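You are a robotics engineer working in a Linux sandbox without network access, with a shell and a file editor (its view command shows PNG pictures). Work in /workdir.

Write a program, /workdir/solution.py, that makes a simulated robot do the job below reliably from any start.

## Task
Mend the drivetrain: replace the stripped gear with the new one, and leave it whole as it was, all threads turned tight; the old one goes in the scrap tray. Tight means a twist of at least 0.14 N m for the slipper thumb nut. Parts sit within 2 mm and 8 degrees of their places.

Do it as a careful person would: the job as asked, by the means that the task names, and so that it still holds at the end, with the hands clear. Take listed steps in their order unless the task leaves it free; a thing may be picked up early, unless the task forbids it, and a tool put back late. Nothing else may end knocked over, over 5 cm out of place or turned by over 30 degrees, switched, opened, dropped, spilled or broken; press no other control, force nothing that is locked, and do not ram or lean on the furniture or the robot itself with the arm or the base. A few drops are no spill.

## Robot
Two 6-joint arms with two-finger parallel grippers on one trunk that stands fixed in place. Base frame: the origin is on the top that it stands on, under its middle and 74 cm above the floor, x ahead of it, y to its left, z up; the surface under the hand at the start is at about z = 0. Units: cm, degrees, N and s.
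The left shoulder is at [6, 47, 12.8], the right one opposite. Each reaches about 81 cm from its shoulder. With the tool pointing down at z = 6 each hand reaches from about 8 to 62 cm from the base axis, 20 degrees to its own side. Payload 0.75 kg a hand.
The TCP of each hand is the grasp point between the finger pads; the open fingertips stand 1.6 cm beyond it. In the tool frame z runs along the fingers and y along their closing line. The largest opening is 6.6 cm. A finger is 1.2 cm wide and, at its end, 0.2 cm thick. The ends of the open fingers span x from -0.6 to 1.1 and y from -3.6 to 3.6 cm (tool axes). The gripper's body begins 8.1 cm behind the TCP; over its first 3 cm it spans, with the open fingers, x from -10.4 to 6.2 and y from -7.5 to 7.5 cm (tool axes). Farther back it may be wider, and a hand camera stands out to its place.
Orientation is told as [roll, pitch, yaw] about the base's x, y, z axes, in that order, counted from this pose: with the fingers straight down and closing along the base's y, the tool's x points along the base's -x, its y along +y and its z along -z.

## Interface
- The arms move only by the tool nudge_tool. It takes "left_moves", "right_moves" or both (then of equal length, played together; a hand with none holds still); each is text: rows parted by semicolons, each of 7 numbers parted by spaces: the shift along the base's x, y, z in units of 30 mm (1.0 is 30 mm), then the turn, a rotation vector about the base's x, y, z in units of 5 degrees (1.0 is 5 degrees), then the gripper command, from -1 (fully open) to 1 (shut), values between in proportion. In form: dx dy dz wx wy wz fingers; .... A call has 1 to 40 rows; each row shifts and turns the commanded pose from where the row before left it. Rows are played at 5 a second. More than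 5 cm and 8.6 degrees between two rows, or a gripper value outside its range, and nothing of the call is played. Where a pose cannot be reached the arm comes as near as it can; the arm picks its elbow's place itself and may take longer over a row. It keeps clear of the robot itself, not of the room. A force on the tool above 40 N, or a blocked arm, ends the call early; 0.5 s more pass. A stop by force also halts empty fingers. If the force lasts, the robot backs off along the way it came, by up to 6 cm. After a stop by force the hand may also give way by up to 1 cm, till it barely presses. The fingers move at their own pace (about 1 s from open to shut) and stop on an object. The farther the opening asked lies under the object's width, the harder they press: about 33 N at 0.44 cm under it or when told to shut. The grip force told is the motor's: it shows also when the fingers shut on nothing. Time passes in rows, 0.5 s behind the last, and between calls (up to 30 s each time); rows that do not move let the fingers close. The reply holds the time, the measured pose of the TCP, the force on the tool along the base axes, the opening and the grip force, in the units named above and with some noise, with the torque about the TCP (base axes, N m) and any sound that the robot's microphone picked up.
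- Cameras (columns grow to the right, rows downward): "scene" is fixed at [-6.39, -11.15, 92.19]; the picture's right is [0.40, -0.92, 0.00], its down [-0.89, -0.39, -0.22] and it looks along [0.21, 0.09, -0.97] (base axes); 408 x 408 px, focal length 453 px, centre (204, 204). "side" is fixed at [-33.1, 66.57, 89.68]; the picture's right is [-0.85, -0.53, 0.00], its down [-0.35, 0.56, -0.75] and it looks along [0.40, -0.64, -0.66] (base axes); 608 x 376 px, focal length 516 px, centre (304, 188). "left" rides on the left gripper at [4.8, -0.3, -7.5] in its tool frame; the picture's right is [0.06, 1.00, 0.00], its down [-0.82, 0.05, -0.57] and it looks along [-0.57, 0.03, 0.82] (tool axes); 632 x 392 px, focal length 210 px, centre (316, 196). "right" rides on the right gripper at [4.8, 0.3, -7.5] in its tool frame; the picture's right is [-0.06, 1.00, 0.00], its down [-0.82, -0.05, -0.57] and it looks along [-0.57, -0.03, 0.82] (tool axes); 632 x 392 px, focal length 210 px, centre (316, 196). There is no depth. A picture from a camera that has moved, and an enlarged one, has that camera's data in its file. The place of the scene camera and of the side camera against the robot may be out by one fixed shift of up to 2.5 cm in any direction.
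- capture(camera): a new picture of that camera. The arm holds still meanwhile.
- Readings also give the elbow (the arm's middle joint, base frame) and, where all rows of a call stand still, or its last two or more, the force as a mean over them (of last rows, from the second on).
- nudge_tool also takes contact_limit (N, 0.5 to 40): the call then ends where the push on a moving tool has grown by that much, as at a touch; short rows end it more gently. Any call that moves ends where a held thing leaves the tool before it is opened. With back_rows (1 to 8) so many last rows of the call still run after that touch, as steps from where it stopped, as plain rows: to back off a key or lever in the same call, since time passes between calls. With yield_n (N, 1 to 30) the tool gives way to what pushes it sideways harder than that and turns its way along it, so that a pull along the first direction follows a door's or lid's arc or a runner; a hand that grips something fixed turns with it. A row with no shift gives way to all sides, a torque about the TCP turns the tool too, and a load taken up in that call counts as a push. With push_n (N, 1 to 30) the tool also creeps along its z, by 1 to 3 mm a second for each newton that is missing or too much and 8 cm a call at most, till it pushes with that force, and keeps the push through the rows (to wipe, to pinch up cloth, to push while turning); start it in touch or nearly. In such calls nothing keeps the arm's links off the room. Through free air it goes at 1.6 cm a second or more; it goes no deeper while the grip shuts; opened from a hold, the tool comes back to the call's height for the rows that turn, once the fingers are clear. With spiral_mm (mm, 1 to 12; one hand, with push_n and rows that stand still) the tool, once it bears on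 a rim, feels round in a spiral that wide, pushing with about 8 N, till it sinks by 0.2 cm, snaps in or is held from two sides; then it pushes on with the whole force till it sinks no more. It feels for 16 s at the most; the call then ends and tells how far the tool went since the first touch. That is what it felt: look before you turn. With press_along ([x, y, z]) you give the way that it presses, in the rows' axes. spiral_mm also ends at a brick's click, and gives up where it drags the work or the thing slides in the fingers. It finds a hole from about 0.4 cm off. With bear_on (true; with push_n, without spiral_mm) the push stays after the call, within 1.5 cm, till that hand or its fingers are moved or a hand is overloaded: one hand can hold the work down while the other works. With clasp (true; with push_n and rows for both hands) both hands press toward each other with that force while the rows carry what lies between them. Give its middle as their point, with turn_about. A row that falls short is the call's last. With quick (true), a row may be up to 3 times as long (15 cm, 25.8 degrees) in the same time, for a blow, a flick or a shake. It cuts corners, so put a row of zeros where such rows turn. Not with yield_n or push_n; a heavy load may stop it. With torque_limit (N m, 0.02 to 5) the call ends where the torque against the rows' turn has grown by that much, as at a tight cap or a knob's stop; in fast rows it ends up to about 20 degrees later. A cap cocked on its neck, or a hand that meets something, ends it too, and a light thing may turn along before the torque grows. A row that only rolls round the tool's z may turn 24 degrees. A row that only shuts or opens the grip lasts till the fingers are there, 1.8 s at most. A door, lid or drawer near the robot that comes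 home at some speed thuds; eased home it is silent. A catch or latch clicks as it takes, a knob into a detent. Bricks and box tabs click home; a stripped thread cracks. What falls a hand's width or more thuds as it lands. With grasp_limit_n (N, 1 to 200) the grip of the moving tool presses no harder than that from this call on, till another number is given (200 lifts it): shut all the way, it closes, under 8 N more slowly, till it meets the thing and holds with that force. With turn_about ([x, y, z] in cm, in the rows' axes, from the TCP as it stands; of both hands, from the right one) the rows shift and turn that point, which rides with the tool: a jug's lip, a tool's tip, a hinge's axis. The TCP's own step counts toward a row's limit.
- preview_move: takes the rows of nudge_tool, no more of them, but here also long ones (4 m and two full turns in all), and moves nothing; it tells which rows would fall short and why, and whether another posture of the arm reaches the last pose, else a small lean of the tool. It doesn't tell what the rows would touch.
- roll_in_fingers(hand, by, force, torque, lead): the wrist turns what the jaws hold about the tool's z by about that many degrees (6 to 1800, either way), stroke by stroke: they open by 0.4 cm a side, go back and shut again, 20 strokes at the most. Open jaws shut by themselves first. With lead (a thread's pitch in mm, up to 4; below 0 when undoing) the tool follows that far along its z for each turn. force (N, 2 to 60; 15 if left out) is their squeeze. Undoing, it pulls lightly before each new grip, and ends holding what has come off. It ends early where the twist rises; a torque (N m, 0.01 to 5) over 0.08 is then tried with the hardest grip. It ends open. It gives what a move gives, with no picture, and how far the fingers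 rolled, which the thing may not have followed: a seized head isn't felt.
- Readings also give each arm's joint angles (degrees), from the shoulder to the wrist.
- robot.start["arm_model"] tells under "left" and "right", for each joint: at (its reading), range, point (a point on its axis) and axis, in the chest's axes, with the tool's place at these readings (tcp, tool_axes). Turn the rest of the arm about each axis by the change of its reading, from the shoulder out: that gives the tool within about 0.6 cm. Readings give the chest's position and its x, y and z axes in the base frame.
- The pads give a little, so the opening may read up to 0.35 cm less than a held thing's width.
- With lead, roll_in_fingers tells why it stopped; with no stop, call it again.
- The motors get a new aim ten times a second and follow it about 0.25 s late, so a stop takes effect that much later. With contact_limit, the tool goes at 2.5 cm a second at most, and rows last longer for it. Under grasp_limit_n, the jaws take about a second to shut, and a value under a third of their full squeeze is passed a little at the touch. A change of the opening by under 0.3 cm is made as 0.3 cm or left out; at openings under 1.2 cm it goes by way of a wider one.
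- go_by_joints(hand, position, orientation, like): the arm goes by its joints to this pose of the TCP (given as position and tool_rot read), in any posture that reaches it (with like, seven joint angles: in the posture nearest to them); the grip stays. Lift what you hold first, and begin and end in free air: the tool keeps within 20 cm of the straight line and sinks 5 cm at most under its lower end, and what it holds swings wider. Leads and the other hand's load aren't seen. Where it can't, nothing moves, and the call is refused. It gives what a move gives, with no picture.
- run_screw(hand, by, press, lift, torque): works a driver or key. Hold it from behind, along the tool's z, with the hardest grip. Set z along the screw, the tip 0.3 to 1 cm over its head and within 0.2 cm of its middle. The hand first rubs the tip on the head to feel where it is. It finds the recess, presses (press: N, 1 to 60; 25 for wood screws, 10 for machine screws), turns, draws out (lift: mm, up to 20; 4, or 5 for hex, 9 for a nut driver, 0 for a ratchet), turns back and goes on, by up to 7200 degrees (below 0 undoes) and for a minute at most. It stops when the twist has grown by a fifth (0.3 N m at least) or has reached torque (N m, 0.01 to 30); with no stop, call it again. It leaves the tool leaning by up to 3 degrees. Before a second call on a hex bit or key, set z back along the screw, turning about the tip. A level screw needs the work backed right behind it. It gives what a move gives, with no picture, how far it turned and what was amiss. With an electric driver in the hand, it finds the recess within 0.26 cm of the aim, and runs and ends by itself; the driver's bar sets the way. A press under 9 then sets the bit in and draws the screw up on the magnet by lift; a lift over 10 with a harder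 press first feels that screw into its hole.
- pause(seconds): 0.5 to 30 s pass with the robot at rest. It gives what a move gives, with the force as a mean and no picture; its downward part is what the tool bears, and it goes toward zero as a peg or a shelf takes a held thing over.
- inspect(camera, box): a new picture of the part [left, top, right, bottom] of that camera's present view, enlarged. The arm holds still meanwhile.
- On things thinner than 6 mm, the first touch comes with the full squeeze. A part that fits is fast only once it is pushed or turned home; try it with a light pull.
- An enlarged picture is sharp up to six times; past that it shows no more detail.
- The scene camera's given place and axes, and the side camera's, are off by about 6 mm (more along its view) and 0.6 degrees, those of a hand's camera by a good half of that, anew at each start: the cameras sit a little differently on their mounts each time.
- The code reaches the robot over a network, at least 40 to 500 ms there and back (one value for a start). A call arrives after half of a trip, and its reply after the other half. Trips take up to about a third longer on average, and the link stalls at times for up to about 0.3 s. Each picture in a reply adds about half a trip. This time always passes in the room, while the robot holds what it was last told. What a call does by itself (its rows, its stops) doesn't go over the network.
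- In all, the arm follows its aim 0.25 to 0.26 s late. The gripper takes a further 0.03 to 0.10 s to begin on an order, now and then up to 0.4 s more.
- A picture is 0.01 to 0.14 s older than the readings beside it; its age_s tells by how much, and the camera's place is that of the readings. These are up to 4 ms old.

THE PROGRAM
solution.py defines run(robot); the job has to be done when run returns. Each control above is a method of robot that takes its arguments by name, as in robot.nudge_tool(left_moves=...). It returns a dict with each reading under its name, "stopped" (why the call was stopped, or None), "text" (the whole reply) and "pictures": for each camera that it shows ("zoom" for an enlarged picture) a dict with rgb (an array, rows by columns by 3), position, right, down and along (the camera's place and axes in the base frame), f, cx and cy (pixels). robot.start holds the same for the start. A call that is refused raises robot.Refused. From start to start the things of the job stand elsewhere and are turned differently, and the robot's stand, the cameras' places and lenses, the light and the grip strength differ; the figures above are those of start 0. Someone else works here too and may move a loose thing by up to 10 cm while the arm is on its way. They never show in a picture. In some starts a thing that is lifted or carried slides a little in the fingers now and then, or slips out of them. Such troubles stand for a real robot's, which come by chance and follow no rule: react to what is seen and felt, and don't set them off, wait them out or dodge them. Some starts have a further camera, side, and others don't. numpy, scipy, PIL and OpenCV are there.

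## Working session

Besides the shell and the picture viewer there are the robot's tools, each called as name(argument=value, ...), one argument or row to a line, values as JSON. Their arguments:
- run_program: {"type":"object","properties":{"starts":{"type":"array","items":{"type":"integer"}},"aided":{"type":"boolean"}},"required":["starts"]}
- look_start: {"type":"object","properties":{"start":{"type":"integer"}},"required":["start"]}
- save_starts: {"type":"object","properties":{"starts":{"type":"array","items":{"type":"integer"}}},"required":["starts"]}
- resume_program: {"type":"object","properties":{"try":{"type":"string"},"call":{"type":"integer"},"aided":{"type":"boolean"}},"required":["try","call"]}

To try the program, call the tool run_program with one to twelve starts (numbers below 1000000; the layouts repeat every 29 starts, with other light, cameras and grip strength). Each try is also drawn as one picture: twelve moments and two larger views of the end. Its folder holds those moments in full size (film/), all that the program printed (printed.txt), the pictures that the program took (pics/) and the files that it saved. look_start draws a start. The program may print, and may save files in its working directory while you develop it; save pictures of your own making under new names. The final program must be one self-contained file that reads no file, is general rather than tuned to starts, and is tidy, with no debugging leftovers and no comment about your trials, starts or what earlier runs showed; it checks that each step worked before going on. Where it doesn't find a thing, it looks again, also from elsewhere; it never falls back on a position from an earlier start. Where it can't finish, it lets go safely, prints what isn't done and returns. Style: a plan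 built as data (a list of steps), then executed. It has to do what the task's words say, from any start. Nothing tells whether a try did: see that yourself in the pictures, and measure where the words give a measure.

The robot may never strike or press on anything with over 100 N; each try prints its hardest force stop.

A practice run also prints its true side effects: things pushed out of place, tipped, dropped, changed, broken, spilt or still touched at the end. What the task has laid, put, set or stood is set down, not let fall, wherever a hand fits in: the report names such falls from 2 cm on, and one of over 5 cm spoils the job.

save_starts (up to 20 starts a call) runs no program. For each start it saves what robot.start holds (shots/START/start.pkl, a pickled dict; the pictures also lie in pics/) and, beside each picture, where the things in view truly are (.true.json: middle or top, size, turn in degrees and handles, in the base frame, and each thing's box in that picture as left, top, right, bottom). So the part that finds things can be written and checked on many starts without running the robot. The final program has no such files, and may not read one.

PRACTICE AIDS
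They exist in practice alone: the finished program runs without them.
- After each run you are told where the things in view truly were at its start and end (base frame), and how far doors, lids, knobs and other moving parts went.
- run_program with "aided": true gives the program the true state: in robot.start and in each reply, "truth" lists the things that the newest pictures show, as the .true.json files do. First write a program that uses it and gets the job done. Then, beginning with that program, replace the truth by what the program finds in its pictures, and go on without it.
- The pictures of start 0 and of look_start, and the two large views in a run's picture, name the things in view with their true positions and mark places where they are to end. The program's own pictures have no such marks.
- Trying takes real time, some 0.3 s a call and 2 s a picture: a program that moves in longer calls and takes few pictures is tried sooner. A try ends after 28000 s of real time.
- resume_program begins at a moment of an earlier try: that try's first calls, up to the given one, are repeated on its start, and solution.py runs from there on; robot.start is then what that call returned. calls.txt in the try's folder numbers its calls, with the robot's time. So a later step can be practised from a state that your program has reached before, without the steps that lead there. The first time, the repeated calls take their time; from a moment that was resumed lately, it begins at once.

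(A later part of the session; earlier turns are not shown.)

```bash
cd /workdir && grep -B8 -A12 "force on the tool" runs/056_start3010/printed.txt | cut -c1-190; echo; grep -B6 -A10 "force on the tool" runs/056_start5001/printed.txt | cut -c1-190; sed -n 262,275p runs/056_start5001/printed.txt | cut -c1-190; grep -h -B1 "grasp nut" runs/056*/printed.txt | grep -A1 " [01]\.[0-9]*\] yaw" | cut -c1-130
```

```text
  see v075 r motor unit [20.53  0.25 -0.38] lean [0. 0.] yaw -128.7 share 0.98 161 tilt [0.8 1. ]
  load v076 nut [-0.02 -0.03 -0.51] lean [-0.9 -0.1] yaw -35.2 share 1.00 61 gap 1.98 sli[21.1, 0.5, 13.9] y-102 t1
   go r [20.9  0.3 11.2] in 0.12 n 1  [ 0.07  0.07  0.04  0.07  0.14 -0.13]
  load v077 nut [-0.02 -0.01 -0.52] lean [ 0.3 -0.2] yaw -35.2 share 1.00 60 gap 1.98 sli[20.6, 0.0, 10.5] y-102 t2
  see v078 r motor unit [20.56  0.19 -0.37] lean [-0.  0.] yaw -128.6 share 0.99 160 tilt [0.8 0.9]
   go r [20.9  0.2 11.2] in 0.12 n 2  [ 0.01 -0.06 -0.03 -0.1   0.2  -0.4 ]
  load v079 nut [-0.03 -0.01 -0.51] lean [0.3 0.1] yaw -35.2 share 1.00 60 gap 1.98 sli[20.7, 0.1, 10.6] y-102 t1
  see v080 r motor unit [20.56  0.2  -0.36] lean [-0.  0.] yaw -128.6 share 0.98 161 tilt [0.8 1. ]
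  !! c329 stopped in row 1 (right hand): the force on the tool passed its limit at 40 N (the readings are from after the stop); the commanded pose is now the measured one None []
   go r [20.9  0.2 10.7] in 0.048 n 6 FAILED [-0.05  0.01 -0.08  0.01 -0.06 -0.06]
  load v081 nut [ 0.02 -0.   -0.52] lean [ 0.5 -0.5] yaw -35.1 share 1.00 61 gap 1.98 mot[19.7, -1.3, 4.5] y-127 t0 sli[20.7, 0.0, 10.2] y-101 t2 new[20.7, 0.0, 8.0] y-67 t0
  see v082 r motor unit [20.57  0.11 -0.38] lean [-0.  0.] yaw -128.7 share 0.99 165 tilt [0.8 1. ]
c336 t599 step -0.15 r [20.603  0.173  9.923] yaw 5.6 lean 19.9 J1 65.9 F [ -7. -16.  -3.] Mz -0.04 gap 1.98 sli[20.7, 0.0, 10.4] y-101 t2
c337 t600 step -0.15 r [20.588  0.173  9.875] yaw 5.8 lean 19.9 J1 65.9 F [ -7. -17.  -3.] Mz -0.04 gap 1.98 sli[20.7, 0.0, 10.3] y-101 t1
c338 t601 step -0.15 r [20.533  0.076  9.517] yaw 5.7 lean 19.9 J1 65.9 F [2. 3. 4.] Mz 0.07 gap 1.98 sli[20.7, -0.1, 10.0] y-101 t1
c339 t603 step -0.15 r [20.536  0.135  9.256] yaw 5.1 lean 19.9 J1 65.9 F [ 4. 10. -6.] Mz -0.12 gap 1.94 sli[20.7, 0.0, 9.7] y-102 t0 new[20.7, -0.1, 8.0] y-67 t0
c340 t604 step -0.15 r [20.526  0.094  9.286] yaw 5.4 lean 19.9 J1 65.9 F [-1. -1.  2.] Mz 0.02 gap 1.94 sli[20.7, -0.1, 9.7] y-102 t0
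c341 t605 step -0.15 r [20.548  0.094  9.255] yaw 5.4 lean 19.9 J1 65.9 F [2. 4. 7.] Mz 0.05 gap 1.94 
c342 t606 sank True in 7 r [20.546  0.094  9.256] yaw 5.4 lean 19.9 J1 65.9 F [-1. -2.  2.] Mz -0.07 gap 1.94 
c343 t610 twist -95 r [20.571  0.226  9.333] yaw -90.4 lean 19.9 J1 71.4 F [ 6. 16.  0.] Mz 0.02 gap 1.94 sli[20.7, 0.0, 9.7] y161 t0
c344 t612 gap r [20.561  0.202  9.325] yaw -90.0 lean 19.9 J1 71.6 F [ 4. 12. -3.] Mz 0.01 gap 2.05 

   go r [ 15.2 -32.1  14.5] in 1.0 n 1  [ 0.17  0.3   0.19 -1.12  1.74  0.22]
  see v083 r nut WIDE [ 14.6  -33.3    0.01] lean [0.1 0.2] yaw 13.3 share 1.00 62 tilt [-1.  -2.8]
   go r [ 14.7 -32.9   5.7] in 0.4 n 1  [-0.01  0.04 -0.08  0.46 -0.22  0.18]
  see v084 r nut [ 14.68 -33.29   0.11] lean [0.1 0.3] yaw 13.5 share 1.00 59 tilt [-1.1 -2.7]
   go r [ 14.8 -32.9   3.3] in 0.12 n 2  [-0.06  0.01  0.06 -0.17 -0.3  -0.12]
  see v085 r nut [ 14.71 -33.29   0.14] lean [0.1 0.1] yaw 13.5 share 1.00 60 tilt [-1.1 -2.7]
  !! c334 stopped in row 1 (right hand): the force on the tool passed its limit at 41 N (the readings are from after the stop); the commanded pose is now the measured one None []
   go r [ 14.8 -32.9   1.8] in 0.08 n 6 FAILED [ 0.05  0.11 -0.03  0.15 -0.6  -0.75]
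  see v086 r nut [ 14.73 -33.27   0.13] lean [0.2 0.1] yaw 13.5 share 1.00 60 tilt [-1.1 -2.7]
c339 t455 gap r [ 14.972 -33.334   0.686] yaw 67.0 lean 20.0 J1 58.5 F [ 2. -3. 14.] Mz 0.09 gap 2.04 sli[15.3, -33.2, 0.7] y-53 t0 str[16.7, -23.5, 0.9] y-26 t0
  grasp nut [-0.04  0.25 -0.55] lean [ 0.1 -0.2] yaw -53.5 gap 2.04
c340 t457 rise 1.50 r [ 14.798 -32.864   2.029] yaw 66.9 lean 20.1 J1 59.2 F [ 2.  2. -8.] Mz -0.02 gap 2.04 sli[15.2, -32.8, 2.1] y-54 t1
  load v087 nut [-0.08 -0.01 -0.52] lean [-0.4 -1.4] yaw -52.8 share 1.00 60 gap 2.04 
  stroke (20, -90, 15)
c342 t459 rise 11.48 r [ 14.849 -32.696  13.55 ] yaw 66.9 lean 20.2 J1 59.4 F [ 0.  1. -6.] Mz 0.02 gap 2.04 sli[15.3, -32.7, 13.6] y-55 t1
   go r [20.8  0.2 14.5] in 1.0 n 2  [ 0.02 -0.16  0.35  0.63 -0.14  0.04]
  see v088 r motor unit [20.2  -0.47  0.41] lean [-0.  0.] yaw -83.9 share 1.00 146 tilt [-0.9 -2.9]
c246 t373 rise 10.34 l [15.932 23.351 13.355] yaw 23.0 lean 19.3 J1 54.5 F [ 0. -1. -6.] Mz 0.11 gap 4.86 new[15.2, 22.6, 13.9] y-87 t1
   go l [20.7  4.5 14.5] in 1.0 n 2  [-0.09  0.18 -0.16 -0.12 -0.02 -0.37]
  see v056 l motor unit [20.48  0.07 -0.28] lean [0. 0.] yaw -84.3 share 1.00 113 tilt [-3.   2.5]
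  load v057 new gear [-0.09 -0.   -0.27] lean [-0.9 -0.2] yaw -52.1 share 0.84 98 gap 4.86 new[20.4, 3.7, 14.1] y-22 t1
   go l [20.5  0.5 12.1] in 0.5 n 1  [ 0.03 -0.08  0.05 -0.07  0.08  0.05]
   go l [20.5  0.5 10.8] in 0.12 n 1  [-0.    0.05 -0.09  0.12 -0.21 -0.06]
  load v058 new gear [-0.24  0.01 -0.87] lean [0.5 1.1] yaw -51.3 share 0.84 98 gap 4.86 new[20.2, -0.3, 9.7] y-22 t1
  see v059 l motor unit [20.38  0.07 -0.28] lean [-0. -0.] yaw -84.6 share 1.00 145 tilt [-2.8  2.5]
   go l [20.4  0.6 11.4] in 0.12 n 6  [-0.01 -0.09  0.04 -0.58  0.01  0.32]
  load v060 new gear [-0.23  0.   -1.24] lean [ 0.3 -1.4] yaw -51.1 share 0.84 97 gap 4.86 new[20.1, 0.0, 9.8] y-24 t1
  see v061 l motor unit [20.43  0.06 -0.22] lean [ 0. -0.] yaw -84.5 share 1.00 133 tilt [-2.8  2.6]
   go l [20.4  0.7 11.9] in 0.12 n 2  [ 0.02 -0.04  0.04 -0.03 -0.07 -0.25]
  load v062 new gear [-0.26 -0.   -1.23] lean [-0.1 -0.2] yaw -50.6 share 0.81 94 gap 4.86 new[20.1, -0.1, 10.2] y-23 t1
  see v063 l motor unit [20.44  0.05 -0.26] lean [-0.  0.] yaw -84.5 share 1.00 123 tilt [-2.8  2.5]
  grasp nut [-0.06 -0.03 -1.12] lean [-0.  0.] yaw -38.4 gap 2.05
--
--
  grasp nut [ 0.07 -0.05 -1.22] lean [-0.  0.] yaw -38.4 gap 1.94
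--
--
  grasp nut [ 0.04 -0.06 -1.14] lean [0. 0.] yaw -37.8 gap 2.09
--
--
  grasp nut [ 0.05 -0.02 -1.13] lean [0. 0.] yaw -38.5 gap 2.01
--
--
  grasp nut [-0.02 -0.02 -1.05] lean [-0.  0.] yaw -38.5 gap 2.05
--
--
  grasp nut [-0.04 -0.08 -1.1 ] lean [0. 0.] yaw -38.7 gap 2.09
--
--
  grasp nut [ 0.16 -0.01 -1.07] lean [-0.  0.] yaw -38.5 gap 2.09
--
--
  grasp nut [ 0.03 -0.03 -1.05] lean [0. 0.] yaw -38.7 gap 2.09
--
--
  grasp nut [-0.05 -0.04 -0.91] lean [0. 0.] yaw -38.5 gap 2.09
--
--
  grasp nut [ 0.04 -0.06 -0.99] lean [0. 0.] yaw -38.3 gap 2.09
--
--
  grasp nut [-0.05 -0.02 -0.91] lean [-0.  0.] yaw -38.6 gap 2.09
--
--
  grasp nut [ 0.   -0.02 -0.87] lean [-0.  0.] yaw -38.2 gap 2.09
--
--
  grasp nut [ 0.01 -0.04 -0.79] lean [-0.  0.] yaw -38.6 gap 2.09
--
--
  grasp nut [-0.02 -0.06 -0.84] lean [0. 0.] yaw -38.4 gap 2.09
--
--
  grasp nut [-0.05 -0.04 -0.55] lean [0. 0.] yaw -38.4 gap 2.09
--
--
c313 t568 gap r [ 23.798 -38.386   0.479] yaw -20.6 lean 20.3 J1 14.6 F [-1. -4. 14.] Mz 0.09 gap 1.98 sli[23.8, -38.3, 0.7] y-126
  grasp nut [-0.05  0.3  -0.56] lean [-1.5  0.6] yaw -35.8 gap 1.98
--
--
  grasp nut [-0.22 -0.03 -0.67] lean [0. 0.] yaw -133.5 gap 1.98
--
--
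  grasp nut [-0.12 -0.05 -0.76] lean [0. 0.] yaw -133.9 gap 1.98
--
--
  grasp nut [-0.07 -0.05 -0.81] lean [0. 0.] yaw -133.7 gap 2.01
--
--
  grasp nut [-0.08 -0.03 -0.88] lean [0. 0.] yaw -133.6 gap 2.01
--
--
  grasp nut [ 0.08 -0.06 -0.84] lean [-0.  0.] yaw -133.8 gap 1.98
--
--
  grasp nut [-0.05 -0.02 -0.8 ] lean [0. 0.] yaw -134.0 gap 2.01
--
--
  grasp nut [-0.09 -0.03 -0.99] lean [-0.  0.] yaw -134.1 gap 1.98
--
--
  grasp nut [-0.   -0.04 -1.01] lean [0. 0.] yaw -134.1 gap 2.01
--
--
  grasp nut [-0.03 -0.03 -1.12] lean [0. 0.] yaw -133.8 gap 2.01
--
--
  grasp nut [-0.09 -0.03 -1.1 ] lean [-0.  0.] yaw -133.4 gap 2.01
--
--
  grasp nut [-0.08 -0.05 -1.17] lean [-0.  0.] yaw -134.1 gap 2.01
--
--
  grasp nut [-0.   -0.02 -1.17] lean [0. 0.] yaw -134.1 gap 1.94
--
--
  grasp nut [-0.03 -0.07 -1.02] lean [0. 0.] yaw 0.9 gap 2.07
--
--
  grasp nut [-0.05 -0.09 -1.15] lean [-0.  0.] yaw 1.2 gap 2.07
--
--
  grasp nut [-0.02 -0.06 -1.07] lean [-0.  0.] yaw 1.3 gap 2.11
--
--
  grasp nut [-0.04 -0.11 -0.9 ] lean [0. 0.] yaw 1.3 gap 1.96
--
--
  grasp nut [ 0.   -0.04 -1.11] lean [-0.  0.] yaw 1.0 gap 2.09
--
--
  grasp nut [-0.04 -0.08 -1.05] lean [0. 0.] yaw 1.3 gap 2.07
--
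--
  grasp nut [-0.01 -0.07 -0.92] lean [-0.  0.] yaw 0.9 gap 2.07
--
--
  grasp nut [-0.06 -0.1  -0.83] lean [0. 0.] yaw 1.5 gap 2.11
--
--
  grasp nut [-0.18 -0.07 -0.71] lean [-0.  0.] yaw 1.7 gap 1.97
--
--
c313 t449 gap r [ 23.654 -23.897   0.341] yaw -80.5 lean 20.7 J1 42.2 F [-4. -7. 10.] Mz 0.28 gap 2.04 sli[23.9, -23.9, 0.7] y-94 
  grasp nut [ 0.2   0.21 -0.56] lean [-0.7  0. ] yaw 5.1 gap 2.04
--
  grasp nut [-0.04 -0.03 -0.68] lean [-0.  0.] yaw -119.6 gap 2.09
--
--
  grasp nut [-0.07  0.02 -0.73] lean [-0.  0.] yaw -119.3 gap 2.11
--
--
  grasp nut [ 0.04 -0.02 -0.78] lean [0. 0.] yaw -119.4 gap 1.97
--
--
  grasp nut [ 0.   -0.05 -0.81] lean [-0.  0.] yaw -119.3 gap 2.07
--
--
  grasp nut [ 0.13 -0.03 -0.85] lean [0. 0.] yaw -119.1 gap 2.09
--
--
  grasp nut [ 0.05 -0.02 -1.01] lean [0. 0.] yaw -119.4 gap 1.96
--
--
  grasp nut [ 0.06 -0.02 -0.98] lean [-0.  0.] yaw -119.0 gap 1.97
--
--
  grasp nut [ 0.04 -0.03 -1.11] lean [0. 0.] yaw -119.6 gap 2.09
--
--
  grasp nut [ 0.04 -0.03 -1.15] lean [0. 0.] yaw -119.4 gap 1.94
--
--
  grasp nut [-0.02 -0.04 -1.17] lean [0. 0.] yaw -119.3 gap 2.06
--
--
  grasp nut [-0.06 -0.16 -1.19] lean [0. 0.] yaw 5.1 gap 2.07
--
--
  grasp nut [-0.09 -0.11 -1.06] lean [-0.  0.] yaw 5.2 gap 1.97
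--
--
  grasp nut [-0.   -0.13 -1.03] lean [0. 0.] yaw 5.4 gap 2.11
--
--
  grasp nut [-0.11 -0.11 -1.07] lean [0. 0.] yaw 4.9 gap 2.11
--
--
  grasp nut [ 0.02 -0.14 -0.87] lean [0. 0.] yaw 5.7 gap 2.11
--
--
  grasp nut [-0.06 -0.14 -0.83] lean [0. 0.] yaw 5.0 gap 1.97
--
--
  grasp nut [-0.08 -0.15 -0.69] lean [0. 0.] yaw 4.8 gap 2.11
--
--
c339 t455 gap r [ 14.972 -33.334   0.686] yaw 67.0 lean 20.0 J1 58.5 F [ 2. -3. 14.] Mz 0.09 gap 2.04 sli[15.3, -33.2, 0.7] y-53 t
  grasp nut [-0.04  0.25 -0.55] lean [ 0.1 -0.2] yaw -53.5 gap 2.04
--
  grasp nut [-0.05  0.03 -0.67] lean [0. 0.] yaw -99.8 gap 2.11
--
--
  grasp nut [ 0.01  0.04 -0.72] lean [0. 0.] yaw -99.5 gap 2.07
--
--
  grasp nut [-0.06  0.02 -0.78] lean [0. 0.] yaw -99.6 gap 2.11
--
--
  grasp nut [-0.11  0.05 -0.82] lean [0. 0.] yaw -99.6 gap 2.11
--
--
  grasp nut [-0.02  0.03 -0.88] lean [0. 0.] yaw -99.2 gap 1.97
--
--
  grasp nut [ 0.    0.02 -0.83] lean [0. 0.] yaw -99.1 gap 2.07
--
--
  grasp nut [ 0.03  0.03 -0.86] lean [-0.  0.] yaw -99.7 gap 2.11
--
--
  grasp nut [ 0.    0.06 -1.  ] lean [0. 0.] yaw -99.7 gap 2.11
--
--
  grasp nut [ 0.02  0.04 -0.89] lean [0. 0.] yaw -99.5 gap 1.97
--
--
  grasp nut [-0.06 -0.   -1.01] lean [0. 0.] yaw -99.2 gap 2.07
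--
--
  grasp nut [ 0.01  0.03 -1.05] lean [0. 0.] yaw -99.3 gap 2.07
--
--
  grasp nut [-0.04  0.04 -1.04] lean [-0.  0.] yaw -99.0 gap 2.07
--
--
  grasp nut [-0.09  0.02 -1.07] lean [-0.  0.] yaw -99.3 gap 1.97
--
--
  grasp nut [ 0.1   0.04 -1.14] lean [0. 0.] yaw -99.3 gap 2.07
--
--
  grasp nut [-0.06  0.1  -1.01] lean [-0.  0.] yaw -27.7 gap 1.99
--
--
  grasp nut [-0.02  0.1  -1.11] lean [-0.  0.] yaw -27.6 gap 2.1
--
--
  grasp nut [-0.04  0.11 -1.11] lean [0. 0.] yaw -27.7 gap 1.96
--
--
  grasp nut [-0.09  0.11 -1.08] lean [0. 0.] yaw -27.9 gap 2.1
--
--
  grasp nut [-0.06  0.1  -0.94] lean [0. 0.] yaw -28.2 gap 2.1
--
--
  grasp nut [-0.11  0.11 -1.  ] lean [-0.  0.] yaw -27.4 gap 1.99
--
--
  grasp nut [ 0.07  0.1  -0.93] lean [0. 0.] yaw -28.0 gap 2.06
--
--
  grasp nut [-0.1   0.07 -0.85] lean [0. 0.] yaw -27.2 gap 2.1
--
--
  grasp nut [ 0.13  0.12 -0.95] lean [0. 0.] yaw -28.2 gap 2.1
--
--
  grasp nut [-0.02  0.12 -0.78] lean [-0.  0.] yaw -27.9 gap 2.1
--
--
c300 t533 gap r [ 23.845 -38.061   0.997] yaw -20.1 lean 20.1 J1 13.4 F [-0.  0.  3.] Mz -0.02 gap 2.06 
  grasp nut [ 0.04  0.06 -0.53] lean [-0.8  0.1] yaw -27.0 gap 2.06
--
--
  grasp nut [-0.18 -0.05 -0.68] lean [0. 0.] yaw -142.0 gap 2.1
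--
--
  grasp nut [-0.09 -0.03 -0.63] lean [0. 0.] yaw -142.1 gap 1.96
--
--
  grasp nut [-0.05 -0.05 -0.79] lean [-0.  0.] yaw -142.1 gap 2.1
--
--
  grasp nut [-0.02 -0.05 -0.82] lean [0. 0.] yaw -142.4 gap 2.1
--
--
  grasp nut [-0.08 -0.05 -0.81] lean [-0.  0.] yaw -142.2 gap 2.1
--
--
  grasp nut [-0.1  -0.02 -1.  ] lean [0. 0.] yaw -142.7 gap 2.1
--
--
  grasp nut [-0.08 -0.01 -1.01] lean [0. 0.] yaw -142.3 gap 2.1
--
--
  grasp nut [-0.01 -0.05 -1.06] lean [0. 0.] yaw -142.3 gap 2.1
--
--
  grasp nut [-0.06 -0.02 -1.06] lean [-0.  0.] yaw -142.4 gap 1.99
--
--
  grasp nut [-0.03 -0.04 -1.09] lean [-0.  0.] yaw -142.6 gap 1.96
--
--
  grasp nut [ 0.01  0.   -1.01] lean [-0.  0.] yaw 34.9 gap 2.05
--
--
  grasp nut [-0.09 -0.03 -1.16] lean [0. 0.] yaw 34.7 gap 2.05
--
--
  grasp nut [ 0.05 -0.07 -1.28] lean [0. 0.] yaw 34.4 gap 2.08
--
--
  grasp nut [-0.12 -0.04 -0.97] lean [0. 0.] yaw 35.0 gap 2.11
--
--
  grasp nut [-0.16 -0.01 -0.96] lean [-0.  0.] yaw 34.9 gap 1.99
--
--
  grasp nut [ 0.12 -0.09 -1.22] lean [-0.  0.] yaw 35.2 gap 2.05
--
--
  grasp nut [-0.01 -0.02 -0.89] lean [-0.  0.] yaw 35.0 gap 2.07
--
--
  grasp nut [-0.19 -0.06 -0.96] lean [-0.  0.] yaw 34.8 gap 2.07
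--
--
  grasp nut [-0.11 -0.05 -0.84] lean [0. 0.] yaw 35.2 gap 2.11
--
--
  grasp nut [-0.11 -0.04 -0.8 ] lean [0. 0.] yaw 35.1 gap 2.08
--
--
c304 t483 gap r [ 31.172 -32.172   0.616] yaw -80.1 lean 19.9 J1 15.7 F [-1. -1.  2.] Mz -0.08 gap 1.95 sli[31.1, -32.3, 0.7] y-64
  grasp nut [-0.06  0.08 -0.56] lean [ 0.7 -1.7] yaw 65.7 gap 1.95
--
  grasp nut [ 0.08 -0.01 -0.71] lean [0. 0.] yaw -85.1 gap 2.09
--
--
  grasp nut [ 0.03  0.01 -0.79] lean [0. 0.] yaw -84.9 gap 1.98
--
--
  grasp nut [-0.04  0.01 -0.73] lean [0. 0.] yaw -85.3 gap 2.09
--
--
  grasp nut [-0.08  0.   -0.78] lean [0. 0.] yaw -85.3 gap 2.11
--
--
  grasp nut [-0.03 -0.01 -0.82] lean [-0.  0.] yaw -85.2 gap 2.09
--
--
  grasp nut [ 0.    0.02 -0.82] lean [0. 0.] yaw -85.1 gap 1.98
--
--
  grasp nut [ 0.02 -0.03 -0.98] lean [-0.  0.] yaw -85.1 gap 2.11
--
--
  grasp nut [-0.06 -0.01 -1.  ] lean [-0.  0.] yaw -85.5 gap 2.11
--
--
  grasp nut [-0.03  0.   -1.03] lean [-0.  0.] yaw -85.2 gap 2.08
--
--
  grasp nut [-0.08  0.   -1.  ] lean [0. 0.] yaw -85.2 gap 2.08
--
--
  grasp nut [-0.04 -0.01 -1.08] lean [0. 0.] yaw -85.3 gap 2.11
--
--
  grasp nut [-0.09 -0.   -1.05] lean [0. 0.] yaw -85.2 gap 1.96
--
--
  grasp nut [ 0.03 -0.09 -1.1 ] lean [-0.  0.] yaw 20.6 gap 2.08
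--
--
  grasp nut [-0.08 -0.1  -0.91] lean [-0.  0.] yaw 21.1 gap 2.1
--
--
  grasp nut [-0.   -0.1  -0.96] lean [0. 0.] yaw 21.0 gap 2.1
--
--
  grasp nut [ 0.03 -0.09 -0.86] lean [0. 0.] yaw 20.9 gap 2.07
--
--
  grasp nut [-0.09 -0.09 -0.94] lean [0. 0.] yaw 21.4 gap 2.08
--
--
  grasp nut [ 0.07 -0.08 -0.82] lean [-0.  0.] yaw 20.7 gap 2.1
--
--
  grasp nut [ 0.04 -0.09 -0.86] lean [-0.  0.] yaw 21.1 gap 2.07
--
--
  grasp nut [-0.16 -0.1  -0.77] lean [0. 0.] yaw 21.0 gap 2.11
--
--
  grasp nut [ 0.04 -0.12 -0.72] lean [0. 0.] yaw 20.7 gap 2.02
--
--
  grasp nut [-0.17 -0.11 -0.86] lean [-0.  0.] yaw 21.0 gap 2.08
--
--
  grasp nut [-0.02 -0.06 -0.68] lean [-0.  0.] yaw 21.2 gap 2.02
--
--
  grasp nut [ 0.04 -0.07 -0.64] lean [-0.  0.] yaw 21.2 gap 2.08
--
--
c284 t499 gap r [ 24.122 -37.89    0.618] yaw -20.6 lean 20.2 J1 13.3 F [-5. -0. -1.] Mz -0.06 gap 2.04 sli[24.0, -38.3, 0.7] y-7 
  grasp nut [-0.02 -0.13 -0.56] lean [-0.2  0. ] yaw 22.6 gap 2.04
--
  grasp nut [ 0.07 -0.02 -0.6 ] lean [0. 0.] yaw -98.7 gap 2.1
--
--
  grasp nut [ 0.02 -0.   -0.86] lean [-0.  0.] yaw -98.8 gap 2.1
--
--
  grasp nut [ 0.04  0.02 -0.88] lean [-0.  0.] yaw -98.5 gap 2.1
--
--
  grasp nut [-0.1   0.04 -0.9 ] lean [0. 0.] yaw -98.9 gap 2.08
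--
--
  grasp nut [ 0.01  0.01 -0.81] lean [0. 0.] yaw -99.0 gap 2.11
--
--
  grasp nut [-0.03 -0.02 -0.94] lean [-0.  0.] yaw -98.4 gap 2.08
--
--
  grasp nut [ 0.    0.01 -0.92] lean [0. 0.] yaw -98.0 gap 2.08
--
--
  grasp nut [-0.04  0.01 -0.93] lean [0. 0.] yaw -98.6 gap 2.1
--
--
  grasp nut [-0.14 -0.01 -1.07] lean [0. 0.] yaw -98.5 gap 2.08
--
--
  grasp nut [-0.1   0.02 -1.11] lean [-0.  0.] yaw -98.3 gap 2.07
--
--
  grasp nut [-0.05 -0.02 -1.18] lean [-0.  0.] yaw -98.3 gap 2.06
```

```bash
cd /workdir && wc -l src/*.py && cat src/50_handling.py
```

```text
   83 src/10_geometry.py
  109 src/20_shapes.py
  162 src/30_vision.py
  129 src/35_things.py
  235 src/40_hand.py
  199 src/50_handling.py
  341 src/60_job.py
   47 src/70_plan.py
 1305 total
# ----------------------------------------------------------------------------------------- handling

TRAVEL = 13.5  # the height at which a held part clears the motor unit
LOOKOUTS = [(21, 4, 21), (22, 20, 22), (27, 12, 23), (27, 32, 20), (15, 16, 22), (24, 42, 20)]  # y to the hand's side
REST = (22, 32, 22)
LEANS = range(0, 38, 4)  # a leaning hand reaches nearer to the trunk
FINE_LEANS = LEANS[5:]  # at these its camera looks nearly straight down on what it holds
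YAWS = (20, 50, 80, -10, 110, -40, -70)  # toward the hand's own side, the easiest first
FIRM_GRIP = 30  # N
AROUND = (MOTOR, MOTOR_BOX), (MOTOR, BASE_BOX), (TRAY, TRAY_BOX)
SLIDES = [(0, 0, 0), (0.6, 0, 0), (-0.6, 0, 0), (0, 0, 0.6), (1.2, 0, 0), (-1.2, 0, 0)]  # of a part in the fingers

Grip = namedtuple("Grip", "place yaw lean")


def gap_for(part):
    return min(WIDEST, part.width + 2.0)


def pinch_on(part, frame):
    """A point low on a part, so that it can slide some way down between the pads and still be held."""
    return apply(frame, (0.65 if part is NUT else 0.35) * UP)


class Bench:
    """The two hands, where each thing was last seen, and the ways of finding and handling them."""

    def __init__(self, robot):
        self.robot, self.left, self.right = robot, Hand(robot, "left"), Hand(robot, "right")
        self.hands = self.left, self.right
        self.at = {}

    def clearance(self, points, *others):
        """How far points are from the leaflet and from other (thing, box)."""
        known = [(thing, box) for thing, box in [(LEAFLET, LEAFLET_BOX), *others] if thing.name in self.at]
        return min([9.0] + [distance_to(box, self.at[thing.name], points) for thing, box in known])

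    def ease(self, hand, grip, *others):
        """Above 0 where the arm reaches a grip with room to spare; at most 0.3."""
        goal = reaching(*grip)
        hull = apply(goal, HAND_HULL)
        return min(0.3, hand.room(goal), hand.from_base(hull), (self.clearance(hull, *others) - 1.5) / 3)

    def easiest(self, hand, choices, *others):
        """Of several lists of grips, the first grip of the one that suits the arm best and leans least."""
        return max(choices, key=lambda grips: min(self.ease(hand, grips[0], *others), *(
            self.ease(hand, grip) for grip in grips)) - 0.005 * grips[0].lean)[0]

    def travel(self, hand, place, yaw=0.0, lean=None):
        """Rises clear of everything, goes across and comes down; a load is kept upright."""
        if lean is None:
            leans = [hand.lean] if hand.load else FINE_LEANS
            lean = self.easiest(hand, [[Grip(place, yaw, lean)] for lean in leans]).lean
        way = np.linspace([*hand.place[:2], hand.yaw, hand.lean], [*place[:2], yaw, lean], 9)
        if norm(way[0, :2] - way[-1, :2]) > 1.5 or abs(yaw - hand.yaw) > 20:
            height = next((z for z in np.arange(TRAVEL, 24, 2) if all(
                self.clearance(apply(reaching([x, y, z], *turns), HAND_HULL)) > 2 for x, y, *turns in way)), 24)
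            if hand.place[2] < height - 1:
                hand.rise(height - hand.place[2], 2.0)
            for x, y, *turns in way[[4, 8] if abs(yaw - hand.yaw) > 120 else [8]]:
                hand.go(reaching([x, y, max(height, place[2])], *turns), 1.0)
        hand.go(reaching(place, yaw, lean), 1.0)

    def retire(self, hand):
        self.travel(hand, np.array(REST) * [1, hand.sign, 1], 0, 0)

    def is_retired(self, hand):
        return not hand.load and norm(hand.place - np.array(REST) * [1, hand.sign, 1]) < 4

    def plausible(self, thing, places):
        """Where a thing can be: not among the leaflet's pictures, not in the air, not in the motor unit."""
        printed = at_motor = np.zeros(places.shape[:-1], bool)
        if LEAFLET.name in self.at:
            behind, beside, _ = np.moveaxis(apply(inv(self.at[LEAFLET.name]), places), -1, 0)
            printed = (behind > 0) & (abs(beside) < LEAFLET_WIDTH / 2 + behind)
        if MOTOR.name in self.at:
            at_motor = norm(places[..., :2] - self.at[MOTOR.name][:2, 3], axis=-1) < 7
        return ~printed & (~at_motor if thing is TRAY else at_motor | (places[..., 2] < 4))

    def see(self, hand, thing):
        """Looks for a thing from where the hand stands: closely at its last place, then all around."""

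        def closely(guess):
            view = hand.look(np.vstack([cloud_of(prism, guess, 1.2) for prism in thing.shape[:2]]))
            return best_of(refine(view, thing, guess, factor * thing.reach) for factor in (0.6, 1.4))

        fit = closely(self.at[thing.name]) if thing.name in self.at else None
        if not fit:
            fit = detect(hand.look(), thing, hand.place, self.plausible)
            fit = fit and thing.width and closely(fit.pose) or fit
        if fit:
            shows_upright = (thing is MOTOR or thing is TRAY) and fit.share > 0.9
            self.at[thing.name] = hand.level_by(fit.pose) if shows_upright else fit.pose
        return fit is not None

    def find(self, hand, thing):
        """Looks for a thing from one lookout after another, the nearest to its last place first."""
        lookouts = list(np.array(LOOKOUTS) * [1, hand.sign, 1])
        if thing.name in self.at:
            lookouts.sort(key=lambda place: norm(place[:2] - self.at[thing.name][:2, 3]))
        for place in lookouts:
            self.travel(hand, place)
            if self.see(hand, thing):
                return self.at[thing.name]
        raise Trouble(f"the {thing.name} is not to be seen")

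    def seen_on(self, hand, part, base):
        """A part's place in the axes of the motor unit or the tray, from a new look at both."""
        if not self.see(hand, base):
            self.find(hand, base)
        if not self.see(hand, part):
            self.find(hand, part)
            self.see(hand, base)
        return apply(inv(self.at[base.name]), self.at[part.name][:3, 3])

    def approach(self, hand, thing, grip_on, stages):
        """Comes down over a thing by (height, tolerance) stages, and anew whenever it has moved.

        grip_on gives the grip for the thing's pose; the stages' heights count from that grip.
        The first look is from the side if a held gear would hide the thing, as it does in a leaning hand.
        """
        if thing.name not in self.at:
            self.find(hand, thing)
        aside = min(5.0, 0.2 * hand.lean) if hand.load and hand.load.thing is not NUT else 0.0
        for _ in range(5):
            place, yaw, lean = grip_on(self.at[thing.name])
            above = place[2] - self.at[thing.name][2, 3]
            self.travel(hand, apply(upright([*place[:2], TRAVEL], yaw), (aside, 0, 0)), yaw, lean)
            for height, within in [(None, 2.0)] + stages:
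                before = self.at[thing.name][:3, 3]
                if height is not None:
                    hand.go(reaching(before + (above + height) * UP, yaw, lean), within, 0.75)
                if not self.see(hand, thing):
                    self.find(hand, thing)
                    break
                if norm(self.at[thing.name][:2, 3] - before[:2]) > max(within, 0.7, 0.35 * (height or 0)):
                    break
            else:
                return self.at[thing.name]
        raise Trouble(f"the {thing.name} is not found in the same place from close by")

    def grasp(self, hand, part, frame, squeeze=FIRM_GRIP):
        hand.set_gap(0, grasp_limit_n=squeeze)
        if abs(hand.gap - part.width) > 0.4:
            hand.set_gap(gap_for(part))
            raise Trouble(f"the fingers missed the {part.name}")
        hand.load = Load(part, inv(hand.pose) @ frame)

    def check_load(self, hand):
        """Measures how the held part sits in the fingers; gives whether it could be made out."""
        part, seat = hand.load
        if not hand.holding:
            raise Trouble(f"the {part.name} has slipped from the fingers")
        view = hand.look(cloud_of(part.shape[0], hand.pose @ seat, 1.4))
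        view.blockers = []
        fits = (refine(view, part, hand.pose @ shifted(seat, slide), 0.4) for slide in SLIDES)
        fit = next(filter(None, fits), None)
        if fit:
            hand.load = Load(part, inv(hand.pose) @ fit.pose)
        return fit is not None

    def pick(self, hand, part, grip_on):
        """Takes a loose part from above, unless the hand holds it already."""
        if not hand.load:
            hand.set_gap(gap_for(part))
            self.grasp(hand, part, self.approach(hand, part, grip_on, [(4, 0.4), (1.5, 0.12), (0, 0.08)]))
            hand.rise(1.5)
            self.check_load(hand)

    def let_go(self, hand, gap=None):
        part, seat = hand.load
        self.at[part.name], hand.load = hand.pose @ seat, None
        hand.set_gap(gap or gap_for(part))

    def set_down(self, hand, place):
        """Stands the held part on a surface, and rises clear."""
        margin = 1.0 if self.check_load(hand) else 2.5
        part, seat = hand.load
        above = upright(place + margin * UP, yaw_of(hand.pose @ seat)) @ inv(seat)
        hand.go(above, 0.5)
        if not hand.sink(above, margin + 2.0, relief=0.3):
            raise Trouble(f"nothing bears the {part.name}")
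        self.let_go(hand, part.width + 0.9)
        hand.rise(3.0, 0.75)

    def put_aside(self, hand):
        """Stands the held part on a bare piece of the bench."""
        part = hand.load.thing
        for lookout in np.array([(24, 30, 19), (20, 18, 22)]) * [1, hand.sign, 1]:
            self.travel(hand, lookout, 0, 0)
            spots = bare_spots(hand.look(), lookout, part.width / 2 + 1.5)
            if spots:
                grips = [(Grip(spot + UP, yaw * hand.sign, hand.lean), room) for spot, room in spots for yaw in YAWS]
                grip = max(grips, key=lambda choice: self.ease(hand, choice[0], *AROUND) + 0.05 * min(choice[1], 5))[0]
                self.travel(hand, [*grip.place[:2], 7], grip.yaw)
                return self.set_down(hand, np.r_[grip.place[:2], 0.3])
        raise Trouble(f"there is no room for the {part.name}")
```

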